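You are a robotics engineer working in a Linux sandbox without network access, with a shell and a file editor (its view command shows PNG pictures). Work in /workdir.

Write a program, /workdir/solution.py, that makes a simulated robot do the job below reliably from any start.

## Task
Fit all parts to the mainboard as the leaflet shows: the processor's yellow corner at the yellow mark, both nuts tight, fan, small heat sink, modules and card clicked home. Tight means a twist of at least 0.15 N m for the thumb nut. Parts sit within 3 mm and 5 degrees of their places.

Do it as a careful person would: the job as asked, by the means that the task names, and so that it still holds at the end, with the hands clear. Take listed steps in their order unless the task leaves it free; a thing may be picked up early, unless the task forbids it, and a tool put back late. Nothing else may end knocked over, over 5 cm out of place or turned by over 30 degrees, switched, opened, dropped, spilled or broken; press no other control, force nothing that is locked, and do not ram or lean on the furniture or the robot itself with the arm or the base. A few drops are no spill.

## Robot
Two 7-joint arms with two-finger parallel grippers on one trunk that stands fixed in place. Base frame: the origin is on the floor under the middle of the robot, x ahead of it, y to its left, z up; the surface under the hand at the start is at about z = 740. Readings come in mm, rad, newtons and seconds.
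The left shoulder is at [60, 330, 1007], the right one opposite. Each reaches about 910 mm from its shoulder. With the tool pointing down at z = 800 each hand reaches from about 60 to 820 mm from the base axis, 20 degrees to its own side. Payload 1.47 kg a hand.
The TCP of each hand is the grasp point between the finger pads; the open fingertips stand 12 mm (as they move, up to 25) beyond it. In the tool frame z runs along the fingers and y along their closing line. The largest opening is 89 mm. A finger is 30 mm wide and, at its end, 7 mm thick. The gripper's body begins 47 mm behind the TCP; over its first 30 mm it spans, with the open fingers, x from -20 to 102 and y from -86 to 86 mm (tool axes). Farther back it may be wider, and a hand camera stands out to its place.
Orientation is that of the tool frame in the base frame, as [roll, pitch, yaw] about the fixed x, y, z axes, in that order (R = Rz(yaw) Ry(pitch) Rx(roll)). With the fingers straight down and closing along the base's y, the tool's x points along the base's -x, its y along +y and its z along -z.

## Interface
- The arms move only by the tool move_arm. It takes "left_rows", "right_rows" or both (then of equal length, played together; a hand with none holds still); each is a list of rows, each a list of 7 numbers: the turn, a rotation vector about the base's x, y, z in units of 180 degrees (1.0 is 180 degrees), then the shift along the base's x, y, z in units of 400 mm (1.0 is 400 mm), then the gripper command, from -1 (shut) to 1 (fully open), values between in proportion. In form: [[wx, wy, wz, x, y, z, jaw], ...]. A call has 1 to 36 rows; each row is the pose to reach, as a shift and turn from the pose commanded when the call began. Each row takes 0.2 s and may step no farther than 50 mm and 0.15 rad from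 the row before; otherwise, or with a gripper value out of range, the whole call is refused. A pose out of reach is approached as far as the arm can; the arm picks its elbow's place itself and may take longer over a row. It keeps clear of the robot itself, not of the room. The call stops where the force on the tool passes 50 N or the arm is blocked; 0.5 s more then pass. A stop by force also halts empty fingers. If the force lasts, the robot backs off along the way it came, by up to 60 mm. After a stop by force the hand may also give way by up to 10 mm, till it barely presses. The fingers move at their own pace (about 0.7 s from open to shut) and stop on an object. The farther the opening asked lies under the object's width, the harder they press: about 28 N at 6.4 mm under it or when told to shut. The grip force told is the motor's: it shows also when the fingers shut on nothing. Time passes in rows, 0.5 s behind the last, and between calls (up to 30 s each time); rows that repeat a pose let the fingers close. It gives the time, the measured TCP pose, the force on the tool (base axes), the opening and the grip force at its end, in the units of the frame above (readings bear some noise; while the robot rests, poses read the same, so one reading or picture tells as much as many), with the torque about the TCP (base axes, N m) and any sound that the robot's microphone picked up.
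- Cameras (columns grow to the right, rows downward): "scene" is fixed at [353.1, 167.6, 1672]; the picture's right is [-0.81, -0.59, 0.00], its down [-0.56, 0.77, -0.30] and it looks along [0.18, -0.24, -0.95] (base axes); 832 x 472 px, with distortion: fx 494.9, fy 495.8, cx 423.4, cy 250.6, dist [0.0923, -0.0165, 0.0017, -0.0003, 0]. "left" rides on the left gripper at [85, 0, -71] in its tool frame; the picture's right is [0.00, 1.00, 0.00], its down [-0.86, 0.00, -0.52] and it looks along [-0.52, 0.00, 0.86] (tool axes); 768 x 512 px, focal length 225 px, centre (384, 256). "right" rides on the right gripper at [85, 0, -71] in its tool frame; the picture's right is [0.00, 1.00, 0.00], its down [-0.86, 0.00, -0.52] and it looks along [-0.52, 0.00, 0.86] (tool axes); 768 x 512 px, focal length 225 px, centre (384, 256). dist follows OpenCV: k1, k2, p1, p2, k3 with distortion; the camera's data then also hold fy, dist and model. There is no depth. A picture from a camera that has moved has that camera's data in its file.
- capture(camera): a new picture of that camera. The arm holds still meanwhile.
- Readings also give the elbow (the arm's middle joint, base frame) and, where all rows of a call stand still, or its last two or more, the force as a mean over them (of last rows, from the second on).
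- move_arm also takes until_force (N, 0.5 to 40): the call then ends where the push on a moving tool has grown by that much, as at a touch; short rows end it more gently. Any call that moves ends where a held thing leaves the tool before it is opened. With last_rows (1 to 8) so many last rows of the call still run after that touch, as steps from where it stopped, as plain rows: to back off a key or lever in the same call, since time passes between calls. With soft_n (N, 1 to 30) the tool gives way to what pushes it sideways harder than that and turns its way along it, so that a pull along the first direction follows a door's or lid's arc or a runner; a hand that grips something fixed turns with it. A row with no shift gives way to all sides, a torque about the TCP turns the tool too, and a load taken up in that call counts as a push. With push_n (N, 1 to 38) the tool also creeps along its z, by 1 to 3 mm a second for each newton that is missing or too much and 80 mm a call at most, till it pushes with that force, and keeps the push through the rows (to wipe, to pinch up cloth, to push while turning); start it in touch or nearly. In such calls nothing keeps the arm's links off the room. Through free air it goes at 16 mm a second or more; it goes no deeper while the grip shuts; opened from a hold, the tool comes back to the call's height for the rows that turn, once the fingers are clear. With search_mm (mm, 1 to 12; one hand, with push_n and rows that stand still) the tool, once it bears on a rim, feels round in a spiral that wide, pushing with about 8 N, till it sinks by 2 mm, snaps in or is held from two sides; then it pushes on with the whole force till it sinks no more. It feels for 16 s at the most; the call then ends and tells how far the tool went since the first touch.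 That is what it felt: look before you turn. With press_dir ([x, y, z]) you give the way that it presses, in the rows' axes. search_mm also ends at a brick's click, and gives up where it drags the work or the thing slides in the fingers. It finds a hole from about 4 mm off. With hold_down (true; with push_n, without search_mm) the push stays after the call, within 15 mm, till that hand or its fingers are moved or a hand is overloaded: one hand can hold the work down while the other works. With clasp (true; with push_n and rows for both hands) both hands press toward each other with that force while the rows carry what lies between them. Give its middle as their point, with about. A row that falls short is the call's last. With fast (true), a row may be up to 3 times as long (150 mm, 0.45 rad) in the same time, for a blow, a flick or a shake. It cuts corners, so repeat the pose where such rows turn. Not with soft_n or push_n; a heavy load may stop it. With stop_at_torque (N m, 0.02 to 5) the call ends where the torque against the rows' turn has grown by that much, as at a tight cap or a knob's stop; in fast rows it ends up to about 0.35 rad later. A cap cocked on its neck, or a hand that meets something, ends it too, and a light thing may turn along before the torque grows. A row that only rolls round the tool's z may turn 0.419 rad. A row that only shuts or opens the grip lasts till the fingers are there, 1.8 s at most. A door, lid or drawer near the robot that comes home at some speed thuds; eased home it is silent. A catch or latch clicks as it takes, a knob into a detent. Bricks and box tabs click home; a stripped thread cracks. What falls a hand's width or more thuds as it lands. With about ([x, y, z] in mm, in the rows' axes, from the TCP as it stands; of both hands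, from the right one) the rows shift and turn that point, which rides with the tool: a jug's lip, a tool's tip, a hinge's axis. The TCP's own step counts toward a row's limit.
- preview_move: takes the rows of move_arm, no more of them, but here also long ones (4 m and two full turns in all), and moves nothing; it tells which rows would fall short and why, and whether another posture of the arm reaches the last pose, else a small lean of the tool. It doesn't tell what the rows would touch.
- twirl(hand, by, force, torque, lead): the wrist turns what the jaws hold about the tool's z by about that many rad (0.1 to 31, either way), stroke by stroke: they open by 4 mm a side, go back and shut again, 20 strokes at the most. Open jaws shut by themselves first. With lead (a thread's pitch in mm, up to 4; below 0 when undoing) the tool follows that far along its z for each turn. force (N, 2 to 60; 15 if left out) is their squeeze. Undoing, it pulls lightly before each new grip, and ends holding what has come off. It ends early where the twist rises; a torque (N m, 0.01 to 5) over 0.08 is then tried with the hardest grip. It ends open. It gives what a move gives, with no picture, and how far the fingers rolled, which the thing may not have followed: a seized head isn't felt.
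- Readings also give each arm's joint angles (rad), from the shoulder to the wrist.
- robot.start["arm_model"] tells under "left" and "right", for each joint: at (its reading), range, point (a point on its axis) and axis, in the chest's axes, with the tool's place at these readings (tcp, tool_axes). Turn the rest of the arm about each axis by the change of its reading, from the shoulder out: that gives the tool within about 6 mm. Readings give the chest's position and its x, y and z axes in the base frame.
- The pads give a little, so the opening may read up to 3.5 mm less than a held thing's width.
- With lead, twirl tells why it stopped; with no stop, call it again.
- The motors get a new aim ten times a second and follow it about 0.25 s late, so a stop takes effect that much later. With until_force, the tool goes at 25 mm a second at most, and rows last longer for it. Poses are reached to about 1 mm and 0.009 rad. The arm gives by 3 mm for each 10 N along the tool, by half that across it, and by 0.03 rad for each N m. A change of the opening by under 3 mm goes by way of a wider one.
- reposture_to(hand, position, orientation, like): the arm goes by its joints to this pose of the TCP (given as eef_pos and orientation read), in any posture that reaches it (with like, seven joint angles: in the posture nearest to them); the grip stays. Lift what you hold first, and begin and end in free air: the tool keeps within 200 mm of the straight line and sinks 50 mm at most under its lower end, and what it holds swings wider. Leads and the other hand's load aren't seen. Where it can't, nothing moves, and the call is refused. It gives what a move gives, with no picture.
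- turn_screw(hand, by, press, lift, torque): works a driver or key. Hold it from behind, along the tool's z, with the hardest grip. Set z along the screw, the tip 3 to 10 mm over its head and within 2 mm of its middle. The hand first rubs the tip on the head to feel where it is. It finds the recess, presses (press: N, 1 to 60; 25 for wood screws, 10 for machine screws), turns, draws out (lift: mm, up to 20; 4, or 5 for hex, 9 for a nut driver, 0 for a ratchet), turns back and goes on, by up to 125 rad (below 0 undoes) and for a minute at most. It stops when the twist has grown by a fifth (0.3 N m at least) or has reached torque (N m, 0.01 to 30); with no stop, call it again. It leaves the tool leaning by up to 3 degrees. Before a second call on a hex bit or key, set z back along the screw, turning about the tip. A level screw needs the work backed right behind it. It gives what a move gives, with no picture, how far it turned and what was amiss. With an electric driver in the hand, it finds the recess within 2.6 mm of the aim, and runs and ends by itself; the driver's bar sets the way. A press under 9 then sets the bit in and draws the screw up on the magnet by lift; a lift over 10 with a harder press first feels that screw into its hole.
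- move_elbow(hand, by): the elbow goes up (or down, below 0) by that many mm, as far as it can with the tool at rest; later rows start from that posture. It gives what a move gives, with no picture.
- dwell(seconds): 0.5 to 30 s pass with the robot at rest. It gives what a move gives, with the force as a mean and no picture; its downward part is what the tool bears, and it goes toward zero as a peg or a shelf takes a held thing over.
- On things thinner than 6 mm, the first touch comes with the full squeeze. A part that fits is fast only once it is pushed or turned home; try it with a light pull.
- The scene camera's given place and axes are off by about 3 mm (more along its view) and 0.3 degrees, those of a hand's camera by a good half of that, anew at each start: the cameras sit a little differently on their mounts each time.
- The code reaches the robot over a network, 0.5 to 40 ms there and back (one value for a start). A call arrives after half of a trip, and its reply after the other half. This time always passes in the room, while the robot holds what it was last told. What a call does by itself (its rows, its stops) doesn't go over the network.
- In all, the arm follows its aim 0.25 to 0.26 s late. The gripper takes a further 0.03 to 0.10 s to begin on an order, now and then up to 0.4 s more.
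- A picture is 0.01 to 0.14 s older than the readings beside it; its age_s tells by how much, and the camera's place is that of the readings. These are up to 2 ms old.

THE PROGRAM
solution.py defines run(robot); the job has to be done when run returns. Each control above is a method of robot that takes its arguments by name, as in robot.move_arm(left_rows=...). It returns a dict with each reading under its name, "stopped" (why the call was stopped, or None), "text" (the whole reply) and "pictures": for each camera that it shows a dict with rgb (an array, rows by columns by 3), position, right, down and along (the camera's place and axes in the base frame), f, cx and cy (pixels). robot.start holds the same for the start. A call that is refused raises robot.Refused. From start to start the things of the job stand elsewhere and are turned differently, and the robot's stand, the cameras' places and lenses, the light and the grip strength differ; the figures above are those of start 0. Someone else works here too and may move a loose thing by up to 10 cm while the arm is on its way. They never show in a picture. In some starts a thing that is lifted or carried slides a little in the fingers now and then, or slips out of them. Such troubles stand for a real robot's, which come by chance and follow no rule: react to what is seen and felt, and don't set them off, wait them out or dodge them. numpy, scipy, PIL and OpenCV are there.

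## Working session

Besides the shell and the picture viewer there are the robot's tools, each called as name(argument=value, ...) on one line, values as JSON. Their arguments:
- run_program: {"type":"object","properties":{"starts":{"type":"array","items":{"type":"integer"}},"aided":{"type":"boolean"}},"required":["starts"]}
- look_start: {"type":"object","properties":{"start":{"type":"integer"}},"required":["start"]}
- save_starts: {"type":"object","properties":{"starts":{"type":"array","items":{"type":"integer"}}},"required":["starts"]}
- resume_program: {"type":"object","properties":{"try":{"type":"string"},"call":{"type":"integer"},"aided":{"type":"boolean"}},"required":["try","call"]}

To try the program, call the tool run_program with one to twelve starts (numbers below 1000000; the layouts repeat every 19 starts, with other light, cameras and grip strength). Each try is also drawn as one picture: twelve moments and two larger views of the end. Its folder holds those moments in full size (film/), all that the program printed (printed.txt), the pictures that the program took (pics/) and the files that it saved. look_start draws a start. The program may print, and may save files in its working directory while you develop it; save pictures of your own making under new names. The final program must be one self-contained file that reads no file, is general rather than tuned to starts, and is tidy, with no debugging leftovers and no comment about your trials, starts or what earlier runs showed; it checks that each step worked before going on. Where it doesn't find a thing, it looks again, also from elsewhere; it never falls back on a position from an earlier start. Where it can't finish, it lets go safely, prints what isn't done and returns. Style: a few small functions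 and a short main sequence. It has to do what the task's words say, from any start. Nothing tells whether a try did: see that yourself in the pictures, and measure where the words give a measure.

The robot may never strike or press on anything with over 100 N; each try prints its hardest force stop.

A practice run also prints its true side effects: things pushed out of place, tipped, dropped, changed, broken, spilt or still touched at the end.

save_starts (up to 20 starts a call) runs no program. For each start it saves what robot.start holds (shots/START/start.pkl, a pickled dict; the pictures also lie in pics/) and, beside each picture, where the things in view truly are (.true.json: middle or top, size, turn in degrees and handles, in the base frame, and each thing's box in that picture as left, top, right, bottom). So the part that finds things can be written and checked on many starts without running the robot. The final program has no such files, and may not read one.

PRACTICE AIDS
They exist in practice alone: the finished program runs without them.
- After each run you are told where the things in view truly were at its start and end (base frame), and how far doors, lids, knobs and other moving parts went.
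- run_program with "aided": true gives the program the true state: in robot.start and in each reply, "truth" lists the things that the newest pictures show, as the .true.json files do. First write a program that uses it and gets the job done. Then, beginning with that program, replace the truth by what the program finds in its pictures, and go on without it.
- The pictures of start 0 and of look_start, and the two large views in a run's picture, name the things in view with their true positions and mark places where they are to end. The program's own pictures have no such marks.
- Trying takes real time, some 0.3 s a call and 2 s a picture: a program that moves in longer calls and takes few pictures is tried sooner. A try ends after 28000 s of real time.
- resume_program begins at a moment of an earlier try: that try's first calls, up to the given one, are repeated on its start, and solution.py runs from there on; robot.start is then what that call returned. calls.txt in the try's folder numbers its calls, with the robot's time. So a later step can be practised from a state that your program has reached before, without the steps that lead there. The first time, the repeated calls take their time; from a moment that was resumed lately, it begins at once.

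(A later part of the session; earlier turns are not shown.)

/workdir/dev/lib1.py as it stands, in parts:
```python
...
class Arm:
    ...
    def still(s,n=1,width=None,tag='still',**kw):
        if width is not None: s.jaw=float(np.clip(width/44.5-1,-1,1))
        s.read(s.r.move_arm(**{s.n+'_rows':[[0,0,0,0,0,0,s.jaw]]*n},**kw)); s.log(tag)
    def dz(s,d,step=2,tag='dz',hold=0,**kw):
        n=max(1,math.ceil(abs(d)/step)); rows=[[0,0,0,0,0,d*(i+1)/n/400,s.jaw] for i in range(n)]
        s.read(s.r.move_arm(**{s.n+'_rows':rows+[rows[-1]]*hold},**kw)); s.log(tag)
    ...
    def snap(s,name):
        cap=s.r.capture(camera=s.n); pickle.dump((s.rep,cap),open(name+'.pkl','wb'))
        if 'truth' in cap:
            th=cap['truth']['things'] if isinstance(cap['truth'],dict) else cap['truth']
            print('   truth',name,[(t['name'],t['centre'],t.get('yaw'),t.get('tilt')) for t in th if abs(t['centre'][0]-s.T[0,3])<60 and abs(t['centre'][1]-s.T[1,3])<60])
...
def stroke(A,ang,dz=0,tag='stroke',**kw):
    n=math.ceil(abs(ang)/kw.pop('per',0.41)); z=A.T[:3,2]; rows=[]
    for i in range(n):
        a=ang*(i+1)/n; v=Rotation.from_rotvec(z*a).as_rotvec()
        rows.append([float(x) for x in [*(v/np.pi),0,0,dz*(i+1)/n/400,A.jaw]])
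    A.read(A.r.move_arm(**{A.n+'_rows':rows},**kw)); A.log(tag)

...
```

```bash
cd /workdir; for s in 2 21 40 59; do echo "=== $s"; grep -v -E " (servo|over|go|back|open|touch) " runs/007_start$s/printed.txt | tail -n +2 | sed -e "s/; the commanded pose now lies.*//" -e "s/('mainboard[^)]*), //" -e "s/ tq \[[^]]*\]//" -e "s/ q7 [-0-9.]*//" | awk '/flash/{exit} {print}' | cut -c1-210 > /tmp/l$s.txt; done; cat /tmp/l2.txt; grep -v press /tmp/l21.txt
```

```text
=== 2
=== 21
=== 40
=== 59
12.7 l down at [510.1 138.5 788.7] err [ 0.44 -1.29  0.1 ] [ 0.21 -0.63 -0.03] f [ 0.6 -0.1 -0.2] w 19.8 g 0.1 
15.4 l grip at [509.7 139.5 789. ]  f [-0.2  0.1 -0.4] w 6.5 g 27.3 
   truth mem0_grip [('video card', [509.0, 103.0, 777.0], 0.0, 2), ('memory module', [510.0, 176.0, 764.0], 0.0, 2), ('memory module', [510.0, 141.0, 764.0], 0.0, 2), ('card holder', [510.0, 141.0, 749.0], -90.
16.9 l lift at [510.1 140.4 809.2]  f [-0.3  1.   0.1] w 6.5 g 27.8 
18.2 l lift at [510.8 140.8 858.5]  f [-0.6 -0.2 -1.3] w 6.5 g 27.1 
   truth mem0_held [('video card', [510.0, 103.0, 777.0], 0.0, 3), ('memory module', [510.0, 176.0, 764.0], 0.0, 2), ('memory module', [511.0, 142.0, 834.0], 0.0, 2), ('card holder', [510.0, 141.0, 749.0], -90.
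   truth mem0_over [('memory module', [521.0, -21.0, 790.0], -95.0, 0)]
29.4 l rel at [521.2 -20.9 810.2] err [ 0.44 -0.01 13.07] [ 0.32 -0.11  0.09] f [ 0.3 -0.3  0.9] w 6.5 g 27.4 ["stopped in row 8 (left hand): the force on the tool changed by as much as was asked
30.2 l press at [521.  -20.8 810.3] err [ 0.24  0.09 13.17] [0.09 0.   0.09] f [1.3 0.7 2.4] w 6.5 g 27.6 
31.7 l press at [517.8 -19.7 805.9] err [-2.96  1.19  8.77] [-0.32  0.   -0.08] f [-2.   0.8 -0.6] w 6.5 g 27.4 
32.4 l press at [518.  -19.8 805.9] err [-2.76  1.09  8.77] [-0.26  0.   -0.2 ] f [-3.4  0.2  3.3] w 6.5 g 27.6 
33.1 l press at [518.  -19.9 805.8] err [-2.76  0.99  8.67] [-0.26  0.   -0.2 ] f [-5.   3.2  8.7] w 6.5 g 27.2 
33.8 l press at [518.1 -19.9 805.8] err [-2.66  0.99  8.67] [-0.21  0.11 -0.2 ] f [-5.9  3.2 10.6] w 6.5 g 27.9 
34.5 l press at [517.8 -19.7 805.4] err [-2.96  1.19  8.27] [ 0.09  0.4  -0.14] f [-4.1  2.6 14.9] w 6.5 g 27.1 
35.2 l press at [516.9 -17.6 797.5] err [-3.86  3.29  0.37] [0.09 0.   0.09] f [-1.2  0.9  6. ] w 6.5 g 27.7 
35.9 l press at [517.2 -17.7 797.4] err [-3.56  3.19  0.27] [-0.09 -0.    0.09] f [-4.4  2.2 12.2] w 6.5 g 28.0 
36.6 l press at [517.8 -18.  797.3] err [-2.96  2.89  0.17] [-0.02 -0.    0.09] f [-5.6  4.6 14.5] w 6.5 g 27.4 
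37.3 l press at [518.  -18.1 797.3] err [-2.76  2.79  0.17] [ 0.09 -0.   -0.03] f [-5.9  5.3 21.2] w 6.5 g 27.1 
38.0 l press at [518.1 -18.3 797.3] err [-2.66  2.59  0.17] [ 0.09 -0.   -0.03] f [-9.2  7.  24.8] w 6.5 g 27.5 
38.7 l press at [518.1 -18.4 797.2] err [-2.66  2.49  0.07] [ 0.09  0.11 -0.03] f [-10.5   8.   28.5] w 6.5 g 27.4 
39.4 l press at [518.  -18.8 796.6] err [-2.76  2.09 -0.53] [-0.03  0.11 -0.14] f [-12.2   9.4  29.4] w 6.5 g 27.7 
40.1 l press at [518.  -19.1 796.1] err [-2.76  1.79 -1.03] [-0.09  0.06 -0.08] f [-12.1   9.8  30.6] w 6.5 g 26.7 
40.9 l press at [518.1 -19.5 795.6] err [-2.66  1.39 -1.53] [-0.09  0.17 -0.03] f [-13.1   8.6  30. ] w 6.5 g 27.8 
41.5 l press at [518.3 -19.7 795. ] err [-2.46  1.19 -2.13] [-0.21  0.17 -0.03] f [-15.4   8.1  30.7] w 6.5 g 27.5 
RESULT mem0 [0.  1.3 0. ] False
42.3 l relax at [518.4 -20.  794.9] err [-2.36  0.89 -2.23] [-0.49  0.   -0.08] f [-14.6   9.8  23. ] w 6.5 g 27.5 
   truth mem0_home [('memory module', [518.0, -19.0, 771.0], -95.0, 1)]
46.5 l dz at [518.5 -22.5 833.2]  f [-1.3  0.1 -0.2] w 14.0 g 0.0 
   truth mem0_left [('memory module', [518.0, -19.0, 771.0], -95.0, 4)]
56.4 l down at [509.3 174.4 787.6] err [-0.58 -0.19 -1.  ] [-0.02  0.12  0.12] f [ 0.  -0.1  0. ] w 20.0 g 0.0 
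59.1 l grip at [509.7 175.  788.4]  f [ 0.2  0.  -0.2] w 6.7 g 27.7 
   truth mem1_grip [('memory module', [510.0, 176.0, 764.0], -1.0, 1), ('card holder', [510.0, 141.0, 749.0], -90.0, 0)]
60.6 l lift at [510.2 174.5 809.1]  f [-0.2  0.5 -0.5] w 6.7 g 27.4 
61.9 l lift at [511.2 173.8 859.6]  f [ 0.3 -0.6 -1.1] w 6.7 g 26.8 
   truth mem1_held [('memory module', [512.0, 175.0, 828.0], -1.0, 2), ('card holder', [510.0, 141.0, 749.0], -90.0, 0)]
   truth mem1_over [('memory module', [499.0, -19.0, 785.0], -96.0, 1), ('memory module', [518.0, -19.0, 771.0], -95.0, 4)]
72.5 l rel at [499.9 -18.3 814.7] err [ 1.62 -0.8  17.57] [-0.32 -0.06  0.2 ] f [-0.1 -1.2  0.1] w 6.7 g 27.3 ["stopped in row 5 (left hand): the force on the tool changed by as much as was asked
73.2 l press at [498.7 -17.9 814.8] err [ 0.42 -0.4  17.67] [0.21 0.06 0.26] f [ 1.9 -2.5  1.9] w 6.7 g 27.8 
73.9 l press at [497.6 -17.7 814.6] err [-0.68 -0.2  17.47] [0.32 0.06 0.26] f [ 2.1 -3.5  2.1] w 6.7 g 27.7 
74.6 l press at [497.5 -17.8 814.2] err [-0.78 -0.3  17.07] [0.21 0.06 0.26] f [ 1.1 -2.4  4.9] w 6.7 g 27.0 
75.3 l press at [495.  -17.7 811.2] err [-3.28 -0.2  14.07] [ 0.09 -0.23  0.49] f [ 1.8 -3.2  2.9] w 6.7 g 28.0 
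76.0 l press at [494.9 -17.8 811. ] err [-3.38 -0.3  13.87] [ 0.09 -0.4   0.49] f [ 0.4 -3.3  6.4] w 6.7 g 27.4 
76.7 l press at [495.5 -18.1 810.4] err [-2.78 -0.6  13.27] [-0.02 -0.29  0.37] f [-2.2 -3.  10.4] w 6.7 g 27.6 
77.4 l press at [495.8 -18.1 810.4] err [-2.48 -0.6  13.27] [ 0.03 -0.23  0.26] f [-2.9 -1.8 12.1] w 6.7 g 27.8 
78.1 l press at [496.  -18.1 810.4] err [-2.28 -0.6  13.27] [ 0.09 -0.11  0.26] f [-2.6 -2.1 14.5] w 6.7 g 27.6 
78.8 l press at [496.  -18.  810.3] err [-2.28 -0.5  13.17] [0.21 0.   0.32] f [-2.7 -2.1 17.4] w 6.7 g 27.4 
79.5 l press at [496.1 -17.6 810.2] err [-2.18 -0.1  13.07] [0.32 0.17 0.32] f [-3.2 -2.5 19. ] w 6.7 g 27.2 
80.2 l press at [496.1 -17.6 810.2] err [-2.18 -0.1  13.07] [0.49 0.4  0.26] f [-3.3 -2.2 24. ] w 6.7 g 27.8 
81.0 l press at [496.2 -17.6 810.1] err [-2.08 -0.1  12.97] [0.61 0.52 0.2 ] f [-2.4  0.2 24.5] w 6.7 g 27.2 
81.7 l press at [496.3 -17.6 810.1] err [-1.98 -0.1  12.97] [0.61 0.52 0.2 ] f [-2.7 -0.4 25.1] w 6.7 g 27.9 
82.4 l press at [496.7 -17.7 809.9] err [-1.58 -0.2  12.77] [0.61 0.57 0.2 ] f [-3.8 -0.2 26.9] w 6.7 g 27.6 
83.1 l press at [497.1 -17.8 808.8] err [-1.18 -0.3  11.67] [0.66 0.92 0.48] f [-1.1 -0.6 23.9] w 6.7 g 27.5 
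83.8 l press at [497.1 -17.9 808.5] err [-1.18 -0.4  11.37] [0.78 0.69 0.37] f [-1.1 -1.9 24.4] w 6.7 g 27.2 
RESULT mem1 [-1.3  0.   0. ] False
84.5 l relax at [498.  -17.8 808.5] err [-0.28 -0.3  11.37] [-0.09  0.52  0.32] f [-3.3  2.4 15.6] w 6.7 g 28.2 
   truth mem1_home [('memory module', [498.0, -19.0, 777.0], -96.0, 1), ('memory module', [518.0, -19.0, 771.0], -95.0, 4)]
87.8 l dz at [496.6 -17.9 848.1]  f [-0.8  0.6 -0.3] w 13.9 g 0.1 
   truth mem1_left [('memory module', [498.0, -19.0, 777.0], -96.0, 1), ('memory module', [518.0, -19.0, 771.0], -95.0, 4)]
97.4 l down at [509.8 104.6 817.9] err [ 0.35  0.94 -0.43] [-0.08 -0.28  0.08] f [-0.6  0.  -0.6] w 16.0 g 0.1 
100.3 l grip at [509.2 103.5 818.1]  f [0.1 0.8 0.3] w 1.5 g 23.8 
   truth card_grip [('video card', [509.0, 103.0, 777.0], 0.0, 2), ('card holder', [510.0, 141.0, 749.0], -90.0, 0)]
101.9 l lift at [509.3 103.1 838.3]  f [-0.3  0.4 -1.3] w 1.5 g 24.0 
103.2 l lift at [511.8 103.1 889. ]  f [ 0.3  0.5 -1. ] w 1.5 g 23.9 
   truth card_held [('video card', [512.0, 102.0, 848.0], 0.0, 2), ('card holder', [509.0, 141.0, 749.0], -90.0, 0)]
   truth card_over [('video card', [635.0, -30.0, 799.0], -95.0, 0)]
114.4 l rel at [636.7 -31.8 833.8] err [ 0.02 -1.44  6.93] [0.09 0.   0.09] f [ 0.3 -0.8  0.6] w 1.5 g 23.9 ["stopped in row 7 (left hand): the force on the tool changed by as much as was asked
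115.1 l press at [636.2 -30.9 833.8] err [-0.48 -0.54  6.93] [0.38 0.29 0.2 ] f [ 0.4 -4.2  2.5] w 1.5 g 23.9 
115.8 l press at [636.1 -31.  833.5] err [-0.58 -0.64  6.63] [0.49 0.29 0.09] f [ 0.1 -1.7  5.2] w 1.5 g 24.2 
116.5 l press at [635.4 -30.8 833.2] err [-1.28 -0.44  6.33] [0.78 0.52 0.2 ] f [ 0.9 -1.1  7.7] w 1.5 g 23.3 
117.2 l press at [635.4 -30.7 832.2] err [-1.28 -0.34  5.33] [0.89 0.63 0.2 ] f [ 0.6 -2.8  9. ] w 1.5 g 23.8 
117.9 l press at [635.8 -30.6 831.6] err [-0.88 -0.24  4.73] [0.89 0.63 0.2 ] f [-0.7 -2.1 12.5] w 1.5 g 23.3 
118.6 l press at [635.7 -30.6 830.9] err [-0.98 -0.24  4.03] [1.24 0.58 0.2 ] f [ 0.6 -1.7 14.5] w 1.5 g 23.8 
119.3 l press at [634.7 -30.4 827.4] err [-1.98 -0.04  0.53] [1.29 0.69 0.19] f [ 2.  -3.8 13. ] w 1.5 g 23.4 ['heard: snap']
RESULT card [-1.3  0.   0. ] True
120.0 l relax at [634.8 -30.6 827.4] err [-1.88 -0.24  0.53] [0.78 0.52 0.14] f [ 0.8 -1.5  4.6] w 1.5 g 24.1 
   truth card_home [('video card', [634.0, -31.0, 786.0], -95.0, 2)]
122.9 l dz at [633.8 -29.6 872.2]  f [-0.2 -0.2 -0.6] w 9.8 g 0.0 
   truth card_left [('video card', [634.0, -31.0, 786.0], -95.0, 2)]
136.6 r down at [ 518.5 -199.7  794. ] err [-0.59 -0.14 -0.68] [-0.21 -0.23 -0.12] f [-0.7  0.8  0. ] w 20.6 g 0.0 
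139.3 r grip at [ 519.4 -200.1  795. ]  f [0.1 0.  0.2] w 6.7 g 27.9 
12.7 l down at [510.1 139.6 787.8] err [ 0.44 -0.19 -0.8 ] [-0.19  0.11 -0.05] f [-0.1 -0.2  0.3] w 19.6 g 0.1 
15.4 l grip at [509.4 139.7 788.6]  f [-0.2  0.8  0. ] w 6.5 g 27.1 
   truth mem0_grip [('video card', [509.0, 103.0, 777.0], 0.0, 2), ('memory module', [510.0, 175.0, 764.0], 0.0, 2), ('memory module', [510.0, 140.0, 764.0], 0.0, 2), ('card holder', [510.0, 141.0, 749.0], -90.
16.9 l lift at [508.6 139.1 809.1]  f [-0.2  0.   0.3] w 6.5 g 27.3 
18.2 l lift at [508.9 138.9 858.5]  f [ 0.  -0.5  0.1] w 6.5 g 27.8 
   truth mem0_held [('video card', [510.0, 102.0, 777.0], 0.0, 3), ('memory module', [510.0, 175.0, 764.0], 0.0, 2), ('memory module', [510.0, 140.0, 834.0], 0.0, 2), ('card holder', [510.0, 140.0, 749.0], -90.
   truth mem0_over [('memory module', [524.0, -21.0, 793.0], -95.0, 0)]
29.7 l rel at [523.4 -21.2 807.9] err [ 0.05 -0.07 10.77] [ 0.2  -0.29 -0.43] f [ 0.6  0.8 -1. ] w 6.5 g 27.1 ["stopped in row 9 (left hand): the force on the tool changed by as much as was asked
RESULT mem0 [-0.  -1.3  0. ] True
37.4 l relax at [521.4 -20.5 797.5] err [-1.95  0.63  0.37] [ 0.32  0.23 -0.09] f [-1.4  1.2  9.9] w 6.5 g 27.1 
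   truth mem0_home [('memory module', [522.0, -21.0, 773.0], -95.0, 0)]
40.3 l dz at [521.3 -19.4 842. ]  f [ 1.  -0.2 -0.4] w 14.0 g 0.0 
   truth mem0_left [('memory module', [522.0, -21.0, 773.0], -95.0, 0)]
49.8 l down at [509.6 174.4 787.9] err [-0.28 -0.19 -0.7 ] [ 0.1  -0.28  0.19] f [ 0.5 -0.2  0. ] w 20.0 g 0.1 
52.5 l grip at [510.6 174.6 788.2]  f [ 0.3  0.2 -0.5] w 6.6 g 27.7 
   truth mem1_grip [('memory module', [510.0, 175.0, 764.0], -1.0, 1), ('card holder', [510.0, 140.0, 749.0], -90.0, 0)]
54.0 l lift at [510.4 173.1 808. ]  f [-0.5  0.8 -1. ] w 6.6 g 27.4 
55.3 l lift at [510.7 174.4 860.6]  f [-0.6  0.7 -0.1] w 0.0 g 22.7 
   truth mem1_held [('memory module', [510.0, 170.0, 768.0], 0.0, 23), ('card holder', [510.0, 141.0, 749.0], -90.0, 0)]
   truth mem1_over [('memory module', [522.0, -21.0, 773.0], -95.0, 0)]
68.5 l rel at [497.9 -17.6 792. ] err [-0.38 -0.1  -5.13] [ 0.21 -0.   -0.14] f [ 0.4 -0.5  0.3] w 0.0 g 22.6 
RESULT mem1 [-1.3  0.   0. ] False
80.5 l relax at [497.6 -17.2 787.1] err [ -0.68   0.3  -10.03] [ 0.32 -0.   -0.14] f [-8.2  6.9 21.1] w 0.0 g 22.0 
   truth mem1_home [('memory module', [522.0, -21.0, 773.0], -95.0, 0)]
83.8 l dz at [498.2 -16.4 826. ]  f [ 0.2 -0.7 -0.4] w 13.7 g 0.1 
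   truth mem1_left [('memory module', [522.0, -21.0, 773.0], -95.0, 0)]
93.8 l down at [508.6 103.5 818.9] err [-0.85 -0.16  0.57] [-0.02 -0.13 -0.33] f [ 0.3 -0.6  0.2] w 16.0 g 0.1 
96.5 l grip at [509.9 104.  817.5]  f [0.2 0.3 0.5] w 1.6 g 23.5 
   truth card_grip [('video card', [509.0, 103.0, 777.0], -1.0, 1), ('card holder', [510.0, 141.0, 749.0], -90.0, 0)]
98.0 l lift at [510.  104.4 838.3]  f [-1.9 -0.6  0.1] w 1.6 g 23.4 
99.3 l lift at [511.  105.3 888. ]  f [ 0.2  0.6 -0.5] w 1.6 g 23.9 
   truth card_held [('video card', [510.0, 104.0, 847.0], -1.0, 2), ('card holder', [510.0, 141.0, 749.0], -91.0, 0)]
   truth card_over [('video card', [634.0, -32.0, 800.0], -95.0, 0)]
110.5 l rel at [636.8 -32.  833.4] err [0.36 0.95 6.53] [-0.21  0.   -0.43] f [-0.2  0.   0.5] w 1.6 g 24.2 ["stopped in row 7 (left hand): the force on the tool changed by as much as was asked
RESULT card [1.3 0.  0. ] True
116.1 l relax at [635.3 -31.9 826.7] err [-1.14  1.05 -0.17] [ 0.26  0.23 -0.49] f [ 1.8 -0.1  6.4] w 1.6 g 24.1 
   truth card_home [('video card', [634.0, -31.0, 786.0], -95.0, 1)]
119.0 l dz at [633.1 -30.9 870.5]  f [0.  0.3 0. ] w 9.7 g 0.1 
   truth card_left [('video card', [634.0, -31.0, 786.0], -95.0, 1)]
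131.9 r down at [ 519.5 -200.1  794.7] err [ 0.41 -0.54  0.02] [0.09 0.   0.05] f [ 0.1 -0.2  0.1] w 20.8 g 0.1 
134.7 r grip at [ 517.9 -199.2  794.6]  f [ 1.3 -0.6  0. ] w 7.1 g 27.9 
```

```bash
cd /workdir; grep -v press /tmp/l40.txt;  cat /tmp/l59.txt | head -60
```

```text
12.9 l down at [509.3 140.4 788.5] err [-0.36  0.61 -0.1 ] [-0.3   0.01  0.18] f [0.2 1.1 0.8] w 19.5 g 0.0 
15.9 l grip at [509.9 139.7 787.7]  f [ 0.3 -0.2 -0.5] w 6.5 g 24.4 
   truth mem0_grip [('video card', [509.0, 103.0, 777.0], 0.0, 3), ('memory module', [510.0, 175.0, 764.0], 0.0, 2), ('memory module', [510.0, 141.0, 764.0], -1.0, 2), ('card holder', [510.0, 141.0, 749.0], -90
17.5 l lift at [509.8 139.3 809.2]  f [0.5 0.1 0. ] w 6.5 g 24.6 
18.8 l lift at [509.9 140.  857. ]  f [ 0.1  0.  -0.5] w 6.5 g 24.4 
   truth mem0_held [('video card', [509.0, 103.0, 777.0], 0.0, 3), ('memory module', [510.0, 175.0, 764.0], 0.0, 2), ('memory module', [510.0, 141.0, 833.0], -1.0, 2), ('card holder', [510.0, 141.0, 749.0], -90
   truth mem0_over [('memory module', [522.0, -20.0, 793.0], -95.0, 1)]
30.7 l rel at [522.5 -20.9 806.2] err [ 0.33 -1.18  9.07] [-0.09  0.23 -0.08] f [ 0.9 -1.3 -1.4] w 6.5 g 24.4 ["stopped in row 10 (left hand): the force on the tool changed by as much as was asked
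RESULT mem0 [-1.3  0.   0. ] True
40.8 l relax at [521.5 -20.5 796.1] err [-0.67 -0.78 -1.03] [ 0.21  0.8  -0.03] f [-2.9  1.7 10.2] w 6.5 g 24.2 
   truth mem0_home [('memory module', [522.0, -21.0, 773.0], -95.0, 0)]
43.8 l dz at [520.7 -16.8 838.3]  f [-0.4  0.2  0.5] w 14.0 g 0.1 
   truth mem0_left [('memory module', [522.0, -21.0, 773.0], -95.0, 0)]
53.9 l down at [509.3 174.6 787.8] err [-0.58  0.01 -0.8 ] [-0.19 -0.01 -0.16] f [ 1.  -0.2  0. ] w 20.0 g 0.1 
56.7 l grip at [509.6 174.7 788.9]  f [-0.1 -0.2 -0.1] w 6.2 g 24.0 
   truth mem1_grip [('memory module', [510.0, 176.0, 764.0], 0.0, 2), ('card holder', [510.0, 141.0, 749.0], -90.0, 0)]
58.2 l lift at [509.5 174.9 808.7]  f [-0.4  0.2 -0.2] w 6.2 g 24.3 
59.6 l lift at [508.3 175.4 858.5]  f [-0.2 -0.4 -0.6] w 6.2 g 24.7 
   truth mem1_held [('memory module', [509.0, 176.0, 831.0], 0.0, 2), ('card holder', [510.0, 141.0, 749.0], -90.0, 0)]
   truth mem1_over [('memory module', [499.0, -19.0, 790.0], -95.0, 0), ('memory module', [522.0, -21.0, 773.0], -95.0, 0)]
70.8 l rel at [499.5 -18.8 810.9] err [ 0.05  0.11 13.77] [-0.09 -0.11 -0.37] f [2.4 2.7 0.8] w 6.2 g 24.0 ["stopped in row 6 (left hand): the force on the tool changed by as much as was asked
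RESULT mem1 [-0.  -1.3  0. ] True
78.0 l relax at [498.2 -17.9 800.5] err [-1.25  1.01  3.37] [ 0.03  0.4  -0.14] f [-1.8  1.9  8. ] w 6.2 g 24.4 
   truth mem1_home [('memory module', [498.0, -19.0, 773.0], -95.0, 0), ('memory module', [522.0, -21.0, 773.0], -95.0, 1)]
81.1 l dz at [498.8 -17.  847.2]  f [ 0.2 -1.2 -0.2] w 14.1 g 0.1 
   truth mem1_left [('memory module', [498.0, -19.0, 773.0], -95.0, 0), ('memory module', [522.0, -21.0, 773.0], -95.0, 3)]
90.9 l down at [508.6 103.1 818.1] err [-0.85 -0.56 -0.23] [-0.3   0.23  0.06] f [ 0.3 -0.9  0.4] w 16.1 g 0.1 
93.7 l grip at [509.9 104.1 818.2]  f [ 0.5 -0.3 -0.4] w 1.6 g 21.3 
   truth card_grip [('video card', [509.0, 103.0, 777.0], -1.0, 2), ('card holder', [510.0, 141.0, 749.0], -90.0, 0)]
95.2 l lift at [509.4 105.  838.5]  f [ 0.1 -0.9 -0.3] w 0.0 g 20.2 
96.0 l lift at [510.4 104.6 840.9]  f [ 0.2 -0.2  1.3] w 0.0 g 20.2 ['stopped in row 1 (left hand): the held thing left the tool; the commanded pose is now the measured one']
   truth card_held [('video card', [509.0, 103.0, 777.0], -1.0, 3), ('card holder', [510.0, 141.0, 749.0], -90.0, 0)]
   truth card_over []
109.7 l rel at [639.1 -32.  821.4] err [ 1.24 -0.23 -5.47] [ 0.03  0.11 -0.08] f [-0.8  0.1 -0.1] w 0.0 g 20.0 
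RESULT card [-0.  -1.3  0. ] False
122.2 l relax at [636.4 -30.5 790.2] err [ -1.46   1.27 -36.67] [-0.21 -0.11 -0.08] f [-5.2  3.7 12.3] w 0.0 g 18.6 
   truth card_home []
125.5 l dz at [636.1 -31.6 831.7]  f [ 0.6 -0.2  0.2] w 10.0 g 0.0 
   truth card_left []
138.9 r down at [ 518.6 -199.7  794.9] err [-0.49 -0.14  0.22] [ 0.09  0.23 -0.23] f [ 0.   0.6 -0.2] w 21.1 g 0.0 
141.7 r grip at [ 519.1 -199.9  794.6]  f [ 0.1  0.5 -0.2] w 7.3 g 24.9 
12.8 l down at [509.9 139.7 789.2] err [ 0.24 -0.09  0.6 ] [-0.19 -0.06 -0.05] f [-0.2 -0.6  0. ] w 19.5 g 0.1 
15.5 l grip at [509.6 139.2 788.9]  f [ 0.4 -0.4 -0.3] w 6.5 g 27.2 
   truth mem0_grip [('video card', [510.0, 102.0, 777.0], 0.0, 2), ('memory module', [510.0, 175.0, 764.0], 0.0, 2), ('memory module', [510.0, 140.0, 764.0], 0.0, 2), ('card holder', [510.0, 141.0, 749.0], -90.
17.1 l lift at [510.7 139.6 809.9]  f [-0.2 -1.2  0.1] w 6.5 g 28.3 
18.4 l lift at [509.4 138.3 860.1]  f [ 0.3 -0.1 -0.5] w 6.5 g 27.2 
   truth mem0_held [('video card', [510.0, 102.0, 777.0], 0.0, 2), ('memory module', [510.0, 175.0, 764.0], 0.0, 2), ('memory module', [510.0, 139.0, 835.0], 0.0, 2), ('card holder', [510.0, 141.0, 749.0], -90.
   truth mem0_over [('memory module', [522.0, -22.0, 793.0], -95.0, 0)]
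29.8 l rel at [522.5 -21.5 810.5] err [ 0.57  0.81 13.37] [-0.09  0.   -0.03] f [-0.3  1.1 -0.4] w 6.5 g 27.7 ["stopped in row 7 (left hand): the force on the tool changed by as much as was asked
30.5 l press at [521.7 -20.9 809.1] err [-0.23  1.41 11.97] [ 0.09 -0.   -0.2 ] f [0.8 2.4 0.9] w 6.5 g 27.2 
31.2 l press at [521.2 -20.7 808.2] err [-0.73  1.61 11.07] [ 0.32  0.11 -0.2 ] f [2.5 1.3 2.5] w 6.5 g 27.7 
31.9 l press at [520.8 -20.8 807.5] err [-1.13  1.51 10.37] [ 0.32  0.11 -0.08] f [1.  2.2 5.2] w 6.5 g 27.4 
32.6 l press at [518.7 -21.1 803.4] err [-3.23  1.21  6.27] [ 0.21  0.11 -0.03] f [0.7 0.7 3.8] w 6.5 g 27.2 
33.4 l press at [518.8 -21.2 803.4] err [-3.13  1.11  6.27] [ 0.09  0.11 -0.03] f [-1.2 -0.1  7.4] w 6.5 g 27.2 
34.1 l press at [519.  -21.2 803.3] err [-2.93  1.11  6.17] [ 0.09  0.11 -0.03] f [-2.6  2.8 10.4] w 6.5 g 26.8 
34.8 l press at [519.2 -21.2 803.3] err [-2.73  1.11  6.17] [0.09 0.11 0.09] f [-3.8  1.5 14.5] w 6.5 g 28.0 
35.5 l press at [519.4 -21.1 803.4] err [-2.53  1.21  6.27] [0.32 0.29 0.2 ] f [-5.1  1.5 18.9] w 6.5 g 27.5 
36.2 l press at [519.5 -21.2 802.8] err [-2.43  1.11  5.67] [0.49 0.4  0.09] f [-2.7  3.1 22.7] w 6.5 g 26.9 
36.9 l press at [519.3 -21.1 801.3] err [-2.63  1.21  4.17] [0.49 0.52 0.2 ] f [-4.5  2.7 22.3] w 6.5 g 27.1 
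37.7 l press at [519.8 -21.2 799.1] err [-2.13  1.11  1.97] [0.38 0.63 0.2 ] f [-4.9  1.7 22.6] w 6.5 g 27.5 
38.4 l press at [519.7 -21.4 797.9] err [-2.23  0.91  0.77] [0.61 0.75 0.2 ] f [-3.8  1.5 22.6] w 6.5 g 27.0 
39.1 l press at [520.9 -21.  795.6] err [-1.03  1.31 -1.53] [0.89 0.63 0.08] f [-1.3  0.8 20.9] w 6.5 g 27.7 
39.8 l press at [520.7 -21.1 794.6] err [-1.23  1.21 -2.53] [1.01 0.69 0.08] f [ 0.1  0.8 21.6] w 6.5 g 27.3 
40.5 l press at [520.8 -21.  792.8] err [-1.13  1.31 -4.33] [1.01 0.69 0.08] f [-0.1 -0.2 21.8] w 6.5 g 27.3 
41.2 l press at [520.8 -20.9 791.3] err [-1.13  1.41 -5.83] [1.18 0.86 0.08] f [-0.4 -0.9 22.7] w 6.5 g 27.4 
RESULT mem0 [1.3 0.  0. ] False
42.0 l relax at [521.3 -21.1 791.2] err [-0.63  1.21 -5.93] [0.32 0.57 0.09] f [-2.7  2.2 12.6] w 6.5 g 27.1 
   truth mem0_home [('memory module', [521.0, -21.0, 777.0], -95.0, 0)]
45.3 l dz at [521.  -18.  832.4]  f [ 1.2 -0.1  0.3] w 13.6 g 0.0 
   truth mem0_left [('memory module', [521.0, -21.0, 777.0], -95.0, 0)]
55.4 l down at [510.9 174.3 788.1] err [ 1.02 -0.29 -0.5 ] [-0.3   0.11 -0.05] f [ 0.2  0.  -0.6] w 20.2 g 0.1 
58.1 l grip at [509.7 174.7 787.9]  f [-0.3 -1.4  0.1] w 6.0 g 27.3 
   truth mem1_grip [('memory module', [510.0, 176.0, 764.0], 0.0, 2), ('card holder', [510.0, 141.0, 749.0], -90.0, 0)]
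59.6 l lift at [509.6 175.4 808.4]  f [ 0.5 -0.2 -0.1] w 0.0 g 22.3 
60.5 l lift at [511.2 174.8 815.5]  f [ 0.3 -0.7  2.2] w 0.0 g 22.5 ['stopped in row 2 (left hand): the held thing left the tool; the commanded pose is now the measured one']
   truth mem1_held [('memory module', [510.0, 176.0, 764.0], 0.0, 4), ('card holder', [510.0, 141.0, 749.0], -90.0, 0)]
   truth mem1_over [('memory module', [521.0, -21.0, 777.0], -95.0, 0)]
73.8 l rel at [498.3 -20.2 791.3] err [ 0.26 -0.12 -5.83] [-0.03  0.17 -0.14] f [ 0.4 -0.1 -0.1] w 0.0 g 22.9 
74.5 l press at [496.9 -19.  789.3] err [-1.14  1.08 -7.83] [ 0.09  0.17 -0.14] f [ 0.6  0.2 -0.3] w 0.0 g 22.5 
75.2 l press at [495.8 -18.3 787.4] err [-2.24  1.78 -9.73] [ 0.09  0.17 -0.14] f [ 0.8 -0.5  1.3] w 0.0 g 22.7 
75.9 l press at [495.7 -18.3 787.3] err [-2.34  1.78 -9.83] [ 0.09  0.11 -0.14] f [-1.2  0.4  4. ] w 0.0 g 23.1 
76.6 l press at [495.7 -18.3 787.3] err [-2.34  1.78 -9.83] [ 0.21  0.23 -0.14] f [-0.9  0.2  7.1] w 0.0 g 22.5 
77.3 l press at [495.7 -18.3 787.2] err [-2.34  1.78 -9.93] [ 0.21  0.23 -0.14] f [-4.3  1.5 11.9] w 0.0 g 22.0 
78.1 l press at [495.7 -18.3 787.2] err [-2.34  1.78 -9.93] [ 0.21  0.11 -0.14] f [-4.7  3.5 16.3] w 0.0 g 21.9 
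78.8 l press at [495.6 -18.3 787.2] err [-2.44  1.78 -9.93] [ 0.49  0.23 -0.14] f [-4.1  2.7 19.8] w 0.0 g 22.0 
79.5 l press at [495.6 -18.3 787.2] err [-2.44  1.78 -9.93] [ 0.49  0.23 -0.14] f [-5.7  4.6 26.2] w 0.0 g 21.5 
80.2 l press at [495.6 -18.3 787.1] err [ -2.44   1.78 -10.03] [ 0.49  0.23 -0.14] f [-7.5  5.7 27.4] w 0.0 g 21.8 
80.9 l press at [495.7 -18.3 787.1] err [ -2.34   1.78 -10.03] [ 0.38  0.11 -0.14] f [-9.3  8.1 30.1] w 0.0 g 22.4 
81.7 l press at [495.7 -18.3 787.1] err [ -2.34   1.78 -10.03] [ 0.38  0.11 -0.14] f [-9.   7.9 30.4] w 0.0 g 22.1 
82.4 l press at [495.8 -18.4 787.1] err [ -2.24   1.68 -10.03] [ 0.32  0.11 -0.14] f [-11.    8.3  29.6] w 0.0 g 22.3 
83.1 l press at [495.9 -18.5 787.1] err [ -2.14   1.58 -10.03] [ 0.21  0.11 -0.14] f [-10.7   9.1  31.2] w 0.0 g 22.4 
83.8 l press at [497.2 -19.2 787.2] err [-0.84  0.88 -9.93] [ 0.32 -0.   -0.14] f [-11.    9.4  30.4] w 0.0 g 22.3 
84.5 l press at [497.4 -19.3 787.1] err [ -0.64   0.78 -10.03] [ 0.32  0.11 -0.14] f [-7.4  6.9 28.2] w 0.0 g 22.2 
85.2 l press at [497.4 -19.4 787.1] err [ -0.64   0.68 -10.03] [ 0.32 -0.   -0.14] f [-8.8  7.8 30.7] w 0.0 g 22.4 
RESULT mem1 [1.3 0.  0. ] False
86.0 l relax at [498.1 -20.  787.1] err [  0.06   0.08 -10.03] [-0.21  0.   -0.14] f [-9.3  6.8 21.7] w 0.0 g 22.2 
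   truth mem1_home [('memory module', [521.0, -21.0, 777.0], -95.0, 0)]
89.3 l dz at [498.7 -20.5 825.1]  f [-0.2 -0.6  0.9] w 14.2 g 0.0 
   truth mem1_left [('memory module', [522.0, -21.0, 777.0], -95.0, 3)]
99.2 l down at [509.2 104.6 818.5] err [-0.25  0.94  0.17] [-0.13 -0.01 -0.16] f [-0.4 -0.3 -0.5] w 15.9 g 0.0 
102.1 l grip at [509.3 103.6 817.7]  f [ 0.2  1.  -0.4] w 1.8 g 23.8 
```

```bash
cd /workdir; sed -n 7,22p /tmp/l21.txt; echo; sed -n 7,50p /tmp/l40.txt | grep -E "press|rel "
```

```text
   truth mem0_over [('memory module', [524.0, -21.0, 793.0], -95.0, 0)]
29.7 l rel at [523.4 -21.2 807.9] err [ 0.05 -0.07 10.77] [ 0.2  -0.29 -0.43] f [ 0.6  0.8 -1. ] w 6.5 g 27.1 ["stopped in row 9 (left hand): the force on the tool changed by as much as was asked
30.4 l press at [523.  -21.1 807.8] err [-0.35  0.03 10.67] [ 0.49 -0.29 -0.43] f [ 1.8 -0.4  2.3] w 6.5 g 27.0 
31.1 l press at [522.4 -20.8 807.2] err [-0.95  0.33 10.07] [ 0.61 -0.12 -0.43] f [ 1.5 -0.4  4.4] w 6.5 g 27.3 
31.8 l press at [521.4 -20.4 804.4] err [-1.95  0.73  7.27] [ 0.38 -0.   -0.2 ] f [ 0.6 -2.8  3.2] w 6.5 g 27.5 
32.5 l press at [521.2 -20.5 803.6] err [-2.15  0.63  6.47] [ 0.38  0.06 -0.2 ] f [-0.4 -2.1  4.9] w 6.5 g 27.9 
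33.2 l press at [521.  -20.4 803.2] err [-2.35  0.73  6.07] [ 0.61  0.11 -0.2 ] f [ 0.5 -2.3  6.9] w 6.5 g 27.7 
33.9 l press at [521.  -20.6 802.4] err [-2.35  0.53  5.27] [ 0.61  0.17 -0.2 ] f [ 0.8 -2.   9.3] w 6.5 g 27.2 
34.6 l press at [521.  -20.6 801.9] err [-2.35  0.53  4.77] [ 0.61  0.17 -0.2 ] f [-1.3 -0.8 12.5] w 6.5 g 26.7 
35.3 l press at [521.2 -20.8 801.7] err [-2.15  0.33  4.57] [ 0.72  0.17 -0.2 ] f [-0.4 -0.9 14.2] w 6.5 g 27.3 
36.0 l press at [521.2 -20.8 801.4] err [-2.15  0.33  4.27] [ 0.78  0.23 -0.26] f [-1.4 -0.2 16.6] w 6.5 g 27.6 
36.7 l press at [521.1 -20.5 797.5] err [-2.25  0.63  0.37] [ 0.84  0.23 -0.09] f [-0.5 -1.4 13.9] w 6.5 g 28.1 ['heard: snap']
RESULT mem0 [-0.  -1.3  0. ] True
37.4 l relax at [521.4 -20.5 797.5] err [-1.95  0.63  0.37] [ 0.32  0.23 -0.09] f [-1.4  1.2  9.9] w 6.5 g 27.1 
   truth mem0_home [('memory module', [522.0, -21.0, 773.0], -95.0, 0)]
40.3 l dz at [521.3 -19.4 842. ]  f [ 1.  -0.2 -0.4] w 14.0 g 0.0 

30.7 l rel at [522.5 -20.9 806.2] err [ 0.33 -1.18  9.07] [-0.09  0.23 -0.08] f [ 0.9 -1.3 -1.4] w 6.5 g 24.4 ["stopped in row 10 (left hand): the force on the tool changed by as much as was asked
31.4 l press at [522.1 -20.8 806.3] err [-0.07 -1.08  9.17] [0.38 0.29 0.03] f [ 2.5 -2.5  0.1] w 6.5 g 24.2 
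32.2 l press at [522.  -20.6 806.5] err [-0.17 -0.88  9.37] [0.49 0.4  0.09] f [ 2.3 -3.5  3.4] w 6.5 g 24.7 
32.9 l press at [520.1 -20.1 804.6] err [-2.07 -0.38  7.47] [0.43 0.52 0.09] f [ 2.  -2.9  0.8] w 6.5 g 24.4 
33.6 l press at [519.2 -20.  803. ] err [-2.97 -0.28  5.87] [0.26 0.11 0.09] f [-0.7 -4.8  3. ] w 6.5 g 24.0 
34.3 l press at [519.1 -20.1 802.6] err [-3.07 -0.38  5.47] [ 0.38 -0.06  0.09] f [-0.2 -3.8  6.1] w 6.5 g 23.9 
35.1 l press at [519.4 -20.1 802.5] err [-2.77 -0.38  5.37] [0.21 0.   0.03] f [-2.7 -1.7 10.3] w 6.5 g 24.5 
35.8 l press at [519.3 -20.  802.5] err [-2.87 -0.28  5.37] [0.61 0.17 0.03] f [-1.1 -3.7 12.6] w 6.5 g 24.4 
36.5 l press at [519.3 -20.  802.5] err [-2.87 -0.28  5.37] [0.61 0.29 0.03] f [-2.2 -3.2 15.7] w 6.5 g 24.1 
37.2 l press at [519.3 -20.1 802.4] err [-2.87 -0.38  5.27] [ 0.49  0.4  -0.03] f [-3.2 -1.1 19.3] w 6.5 g 24.6 
37.9 l press at [519.3 -20.  802.3] err [-2.87 -0.28  5.17] [ 0.72  0.52 -0.03] f [-3.2 -1.4 20.9] w 6.5 g 24.2 
38.7 l press at [519.4 -20.  802.3] err [-2.77 -0.28  5.17] [ 0.89  0.69 -0.03] f [-2.3  0.2 23. ] w 6.5 g 24.5 
39.4 l press at [519.6 -20.  802.2] err [-2.57 -0.28  5.07] [ 0.89  0.8  -0.03] f [-5.6  1.2 27.7] w 6.5 g 24.4 
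40.1 l press at [521.  -20.4 796.1] err [-1.17 -0.68 -1.03] [ 1.07  0.8  -0.03] f [ 1.7 -3.1 16.9] w 6.5 g 24.4 ['heard: snap']
70.8 l rel at [499.5 -18.8 810.9] err [ 0.05  0.11 13.77] [-0.09 -0.11 -0.37] f [2.4 2.7 0.8] w 6.2 g 24.0 ["stopped in row 6 (left hand): the force on the tool changed by as much as was asked
71.5 l press at [498.5 -18.6 810.5] err [-0.95  0.31 13.37] [ 0.09 -0.   -0.31] f [3.5 0.3 2.6] w 6.2 g 24.6 
72.2 l press at [498.5 -18.5 809.9] err [-0.95  0.41 12.77] [-0.02  0.11 -0.2 ] f [ 0.2 -1.7  4.1] w 6.2 g 24.7 
72.9 l press at [497.7 -18.3 807.2] err [-1.75  0.61 10.07] [ 0.03  0.17 -0.2 ] f [ 0.8 -0.4  4. ] w 6.2 g 24.5 
73.7 l press at [497.3 -18.2 805.9] err [-2.15  0.71  8.77] [ 0.21  0.29 -0.08] f [-0.1 -0.1  6. ] w 6.2 g 24.7 
74.4 l press at [497.4 -18.1 805.7] err [-2.05  0.81  8.57] [ 0.21  0.52 -0.09] f [-0.9 -1.2  7.7] w 6.2 g 24.6 
75.1 l press at [497.5 -17.9 805.2] err [-1.95  1.01  8.07] [ 0.38  0.52 -0.09] f [-0.1 -1.6  9.6] w 6.2 g 24.9 
75.8 l press at [497.6 -17.9 804.8] err [-1.85  1.01  7.67] [ 0.38  0.52 -0.09] f [-0.6 -0.8 11.4] w 6.2 g 24.6 
76.6 l press at [497.5 -18.  804.5] err [-1.95  0.91  7.37] [ 0.49  0.52 -0.09] f [ 0.   0.  15.1] w 6.2 g 24.7 
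77.3 l press at [497.8 -17.8 800.5] err [-1.65  1.11  3.37] [ 0.61  0.52 -0.09] f [-0.1 -0.6 12.6] w 6.2 g 24.4 ['heard: snap']
```

```bash
cd /workdir; cat > /tmp/e7.py <<'EOF'
def run(robot):
    R=Arm(robot,'right')
    for k in range(22):
        try: stroke(R,0.2,0)
        except robot.Refused as e: print(e); break
        if k%3==2: R.snap(f't{k}')
    R.still(1,32); R.dz(50,20); R.snap('end')
EOF
cat src/a_head.py dev/lib1.py /tmp/e7.py > solution.py
```

```text
(no output)
```

resume_program(try="006_start2", call=278, aided=true)

```text
start 2: the program ran to its end; ended at 369 s after 32 calls; force stops 0; side effects: none; picture: runs/008_start2/film.png
truly, at the start (base frame, mm): mainboard middle [565.0, -25.0, 762.0], turned -95.0 degrees; processor middle [424.0, -167.0, 761.0], turned -95.0 degrees; large heat sink middle [636.0, -233.0, 755.0], turned -84.0 degrees; clock cell middle [476.0, -170.0, 758.0], turned -95.0 degrees; thumb nut middle [411.0, -220.0, 764.0], turned -95.0 degrees; thumb nut middle [457.0, -224.0, 764.0], turned -95.0 degrees; processor fan middle [717.0, 125.0, 747.0], turned -82.0 degrees; small heat sink middle [637.0, 175.0, 749.0], turned 163.0 degrees; flash module middle [519.0, -199.0, 767.0], turned -95.0 degrees; video card middle [509.0, 103.0, 777.0], turned 0.0 degrees; memory module middle [510.0, 176.0, 764.0], turned 0.0 degrees; memory module middle [510.0, 141.0, 764.0], turned 0.0 degrees; parts holder middle [465.0, -195.0, 751.0], turned -95.0 degrees; card holder middle [510.0, 141.0, 749.0], turned -90.0 degrees; large red button middle [508.0, 410.0, 755.0], turned -90.0 degrees; large green button middle [568.0, 410.0, 755.0], turned -90.0 degrees
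truly, at the end (base frame, mm): mainboard middle [565.0, -26.0, 762.0], turned -95.0 degrees; large heat sink middle [583.0, -27.0, 782.0], turned -95.0 degrees; clock cell middle [475.0, -170.0, 758.0], turned -95.0 degrees; thumb nut middle [587.0, 22.0, 789.0], turned -138.0 degrees; thumb nut middle [578.0, -77.0, 789.0], turned 148.0 degrees; processor fan middle [717.0, 125.0, 747.0], turned -82.0 degrees; small heat sink middle [637.0, 175.0, 749.0], turned 163.0 degrees; flash module middle [518.0, -200.0, 767.0], turned -95.0 degrees; video card middle [509.0, 103.0, 777.0], turned 0.0 degrees; memory module middle [510.0, 176.0, 764.0], turned 0.0 degrees; memory module middle [510.0, 141.0, 764.0], turned 0.0 degrees; card holder middle [510.0, 141.0, 749.0], turned -90.0 degrees; large red button middle [508.0, 410.0, 755.0], turned -90.0 degrees; parts holder middle [464.0, -195.0, 751.0], turned -95.0 degrees; large blue button middle [508.0, 470.0, 755.0], turned -90.0 degrees; large green button middle [568.0, 410.0, 755.0], turned -90.0 degrees
62.0], -95.0, 0), ('large heat sink', [583.0, -27.0, 782.0], -95.0, 0), ('thumb nut', [587.0, 22.0, 789.0], -129.0, 0)]
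356.2 r stroke at [587.6  22.8 820.3]  f [-0.2  0.8  0.4] tq [0.13, 0.01, 0.24] w 21.4 g 28.0 q7 0.511 
357.0 r stroke at [587.9  22.5 820.3]  f [-0.1  1.3 -0.2] tq [-0.06, -0.03, -0.05] w 21.4 g 28.1 q7 0.702 
358.5 r stroke at [588.   22.3 820.3]  f [ 1.2 -1.9  0.2] tq [-0.1, 0.02, 0.07] w 20.9 g 27.6 q7 0.878 
   truth t11 [('mainboard', [565.0, -26.0, 762.0], -95.0, 0), ('large heat sink', [583.0, -27.0, 782.0], -95.0, 0), ('thumb nut', [587.0, 22.0, 789.0], -132.0, 0)]
359.2 r stroke at [587.1  23.2 820.2]  f [ 1.2 -1.9  0.3] tq [0.05, 0.04, 0.22] w 21.8 g 27.9 q7 1.061 
360.6 r stroke at [586.2  23.8 820.1]  f [-4.   2.1  0.6] tq [0.06, -0.02, 0.02] w 21.8 g 27.9 q7 1.251 
361.3 r stroke at [587.5  22.4 820.1]  f [-2.2  2.4  0.2] tq [0.11, 0.03, 0.16] w 20.7 g 27.7 q7 1.415 
   truth t14 [('mainboard', [565.0, -26.0, 762.0], -95.0, 0), ('large heat sink', [583.0, -27.0, 782.0], -95.0, 0), ('thumb nut', [587.0, 22.0, 789.0], -135.0, 0)]
362.1 r stroke at [587.9  21.2 820.1]  f [-1.8  0.1  1.4] tq [0.0, -0.01, 0.18] w 21.7 g 27.9 q7 1.602 
362.8 r stroke at [587.8  19.9 820.2]  f [-2.5 -1.5  0.8] tq [-0.05, 0.0, 0.05] w 21.2 g 28.2 q7 1.792 
363.5 r stroke at [587.4  21.5 820. ]  f [-4.8 -0.9  0.8] tq [-0.03, -0.02, 0.37] w 21.2 g 27.4 q7 1.979 
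   truth t17 [('mainboard', [565.0, -26.0, 762.0], -95.0, 0), ('large heat sink', [583.0, -27.0, 782.0], -95.0, 0), ('thumb nut', [587.0, 22.0, 789.0], -136.0, 0)]
364.2 r stroke at [587.2  21.8 819.9]  f [-4.9 -1.   1.4] tq [0.0, 0.09, 0.18] w 21.6 g 27.6 q7 2.169 
365.1 r stroke at [587.   21.7 819.8]  f [-3.9 -0.5  0.4] tq [-0.04, 0.13, 0.12] w 21.5 g 28.0 q7 2.36 
365.9 r stroke at [586.9  22.  819.9]  f [-2.4  0.9  0.5] tq [-0.05, 0.01, 0.24] w 21.5 g 27.6 q7 2.543 
   truth t20 [('mainboard', [565.0, -26.0, 762.0], -95.0, 0), ('large heat sink', [583.0, -27.0, 782.0], -95.0, 0), ('thumb nut', [587.0, 22.0, 789.0], -138.0, 0)]
366.6 r stroke at [586.6  22.3 819.9]  f [-3.6  0.9  0.3] tq [0.04, 0.06, 0.14] w 21.5 g 28.3 q7 2.717 
368.2 r still at [587.5  21.9 819.6]  f [0.1 0.4 0. ] tq [-0.02, -0.01, -0.02] w 31.9 g 0.0 q7 2.726 
369.4 r dz at [587.1  22.4 869.4]  f [ 1.  -0.6 -0.1] tq [0.04, -0.01, 0.02] w 31.9 g 0.1 q7 2.752 
   truth end [('mainboard', [565.0, -26.0, 762.0], -95.0, 0), ('large heat sink', [583.0, -27.0, 782.0], -95.0, 0), ('thumb nut', [587.0, 22.0, 789.0], -138.0, 0)]
```

```bash
cd /workdir; sed -e "s/('mainboard[^)]*), //" runs/008_start2/printed.txt | cut -c1-170 | head -14
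```

```text
348.9 r stroke at [587.3  22.6 820.3]  f [-1.4  2.  -0.7] tq [0.04, 0.0, 0.21] w 21.3 g 27.6 q7 -1.143 
349.6 r stroke at [587.3  22.5 820.3]  f [-0.8  0.5  0.2] tq [0.01, -0.03, 0.18] w 21.3 g 28.2 q7 -0.956 
350.6 r stroke at [587.2  22.5 820.3]  f [0.3 0.9 0.2] tq [0.06, 0.07, 0.13] w 21.3 g 28.2 q7 -0.77 
   truth t2 [('large heat sink', [583.0, -27.0, 782.0], -95.0, 0), ('thumb nut', [587.0, 22.0, 789.0], -115.0, 0)]
351.3 r stroke at [587.2  22.5 820.2]  f [-0.6 -0.1  0.5] tq [-0.01, 0.04, 0.29] w 21.3 g 27.8 q7 -0.59 
352.0 r stroke at [587.   22.4 820.2]  f [-1.1 -0.7  0.3] tq [0.01, 0.0, 0.24] w 21.5 g 28.1 q7 -0.4 
352.7 r stroke at [587.   22.5 820.2]  f [0.3 0.5 0.7] tq [0.0, -0.01, 0.1] w 21.0 g 28.3 q7 -0.227 
   truth t5 [('large heat sink', [583.0, -27.0, 782.0], -95.0, 0), ('thumb nut', [587.0, 22.0, 789.0], -128.0, 0)]
353.7 r stroke at [586.9  22.6 820.2]  f [-2.   0.   0.3] tq [0.05, 0.02, 0.09] w 21.0 g 28.2 q7 -0.044 
354.8 r stroke at [586.9  22.6 820.1]  f [-1.1  0.4 -0.3] tq [0.2, 0.09, 0.16] w 21.6 g 27.8 q7 0.14 
355.5 r stroke at [587.6  22.7 820.1]  f [-1.7  1.2  0.4] tq [0.05, 0.09, 0.17] w 20.8 g 27.8 q7 0.321 
   truth t8 [('large heat sink', [583.0, -27.0, 782.0], -95.0, 0), ('thumb nut', [587.0, 22.0, 789.0], -129.0, 0)]
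356.2 r stroke at [587.6  22.8 820.3]  f [-0.2  0.8  0.4] tq [0.13, 0.01, 0.24] w 21.4 g 28.0 q7 0.511 
357.0 r stroke at [587.9  22.5 820.3]  f [-0.1  1.3 -0.2] tq [-0.06, -0.03, -0.05] w 21.4 g 28.1 q7 0.702 
```

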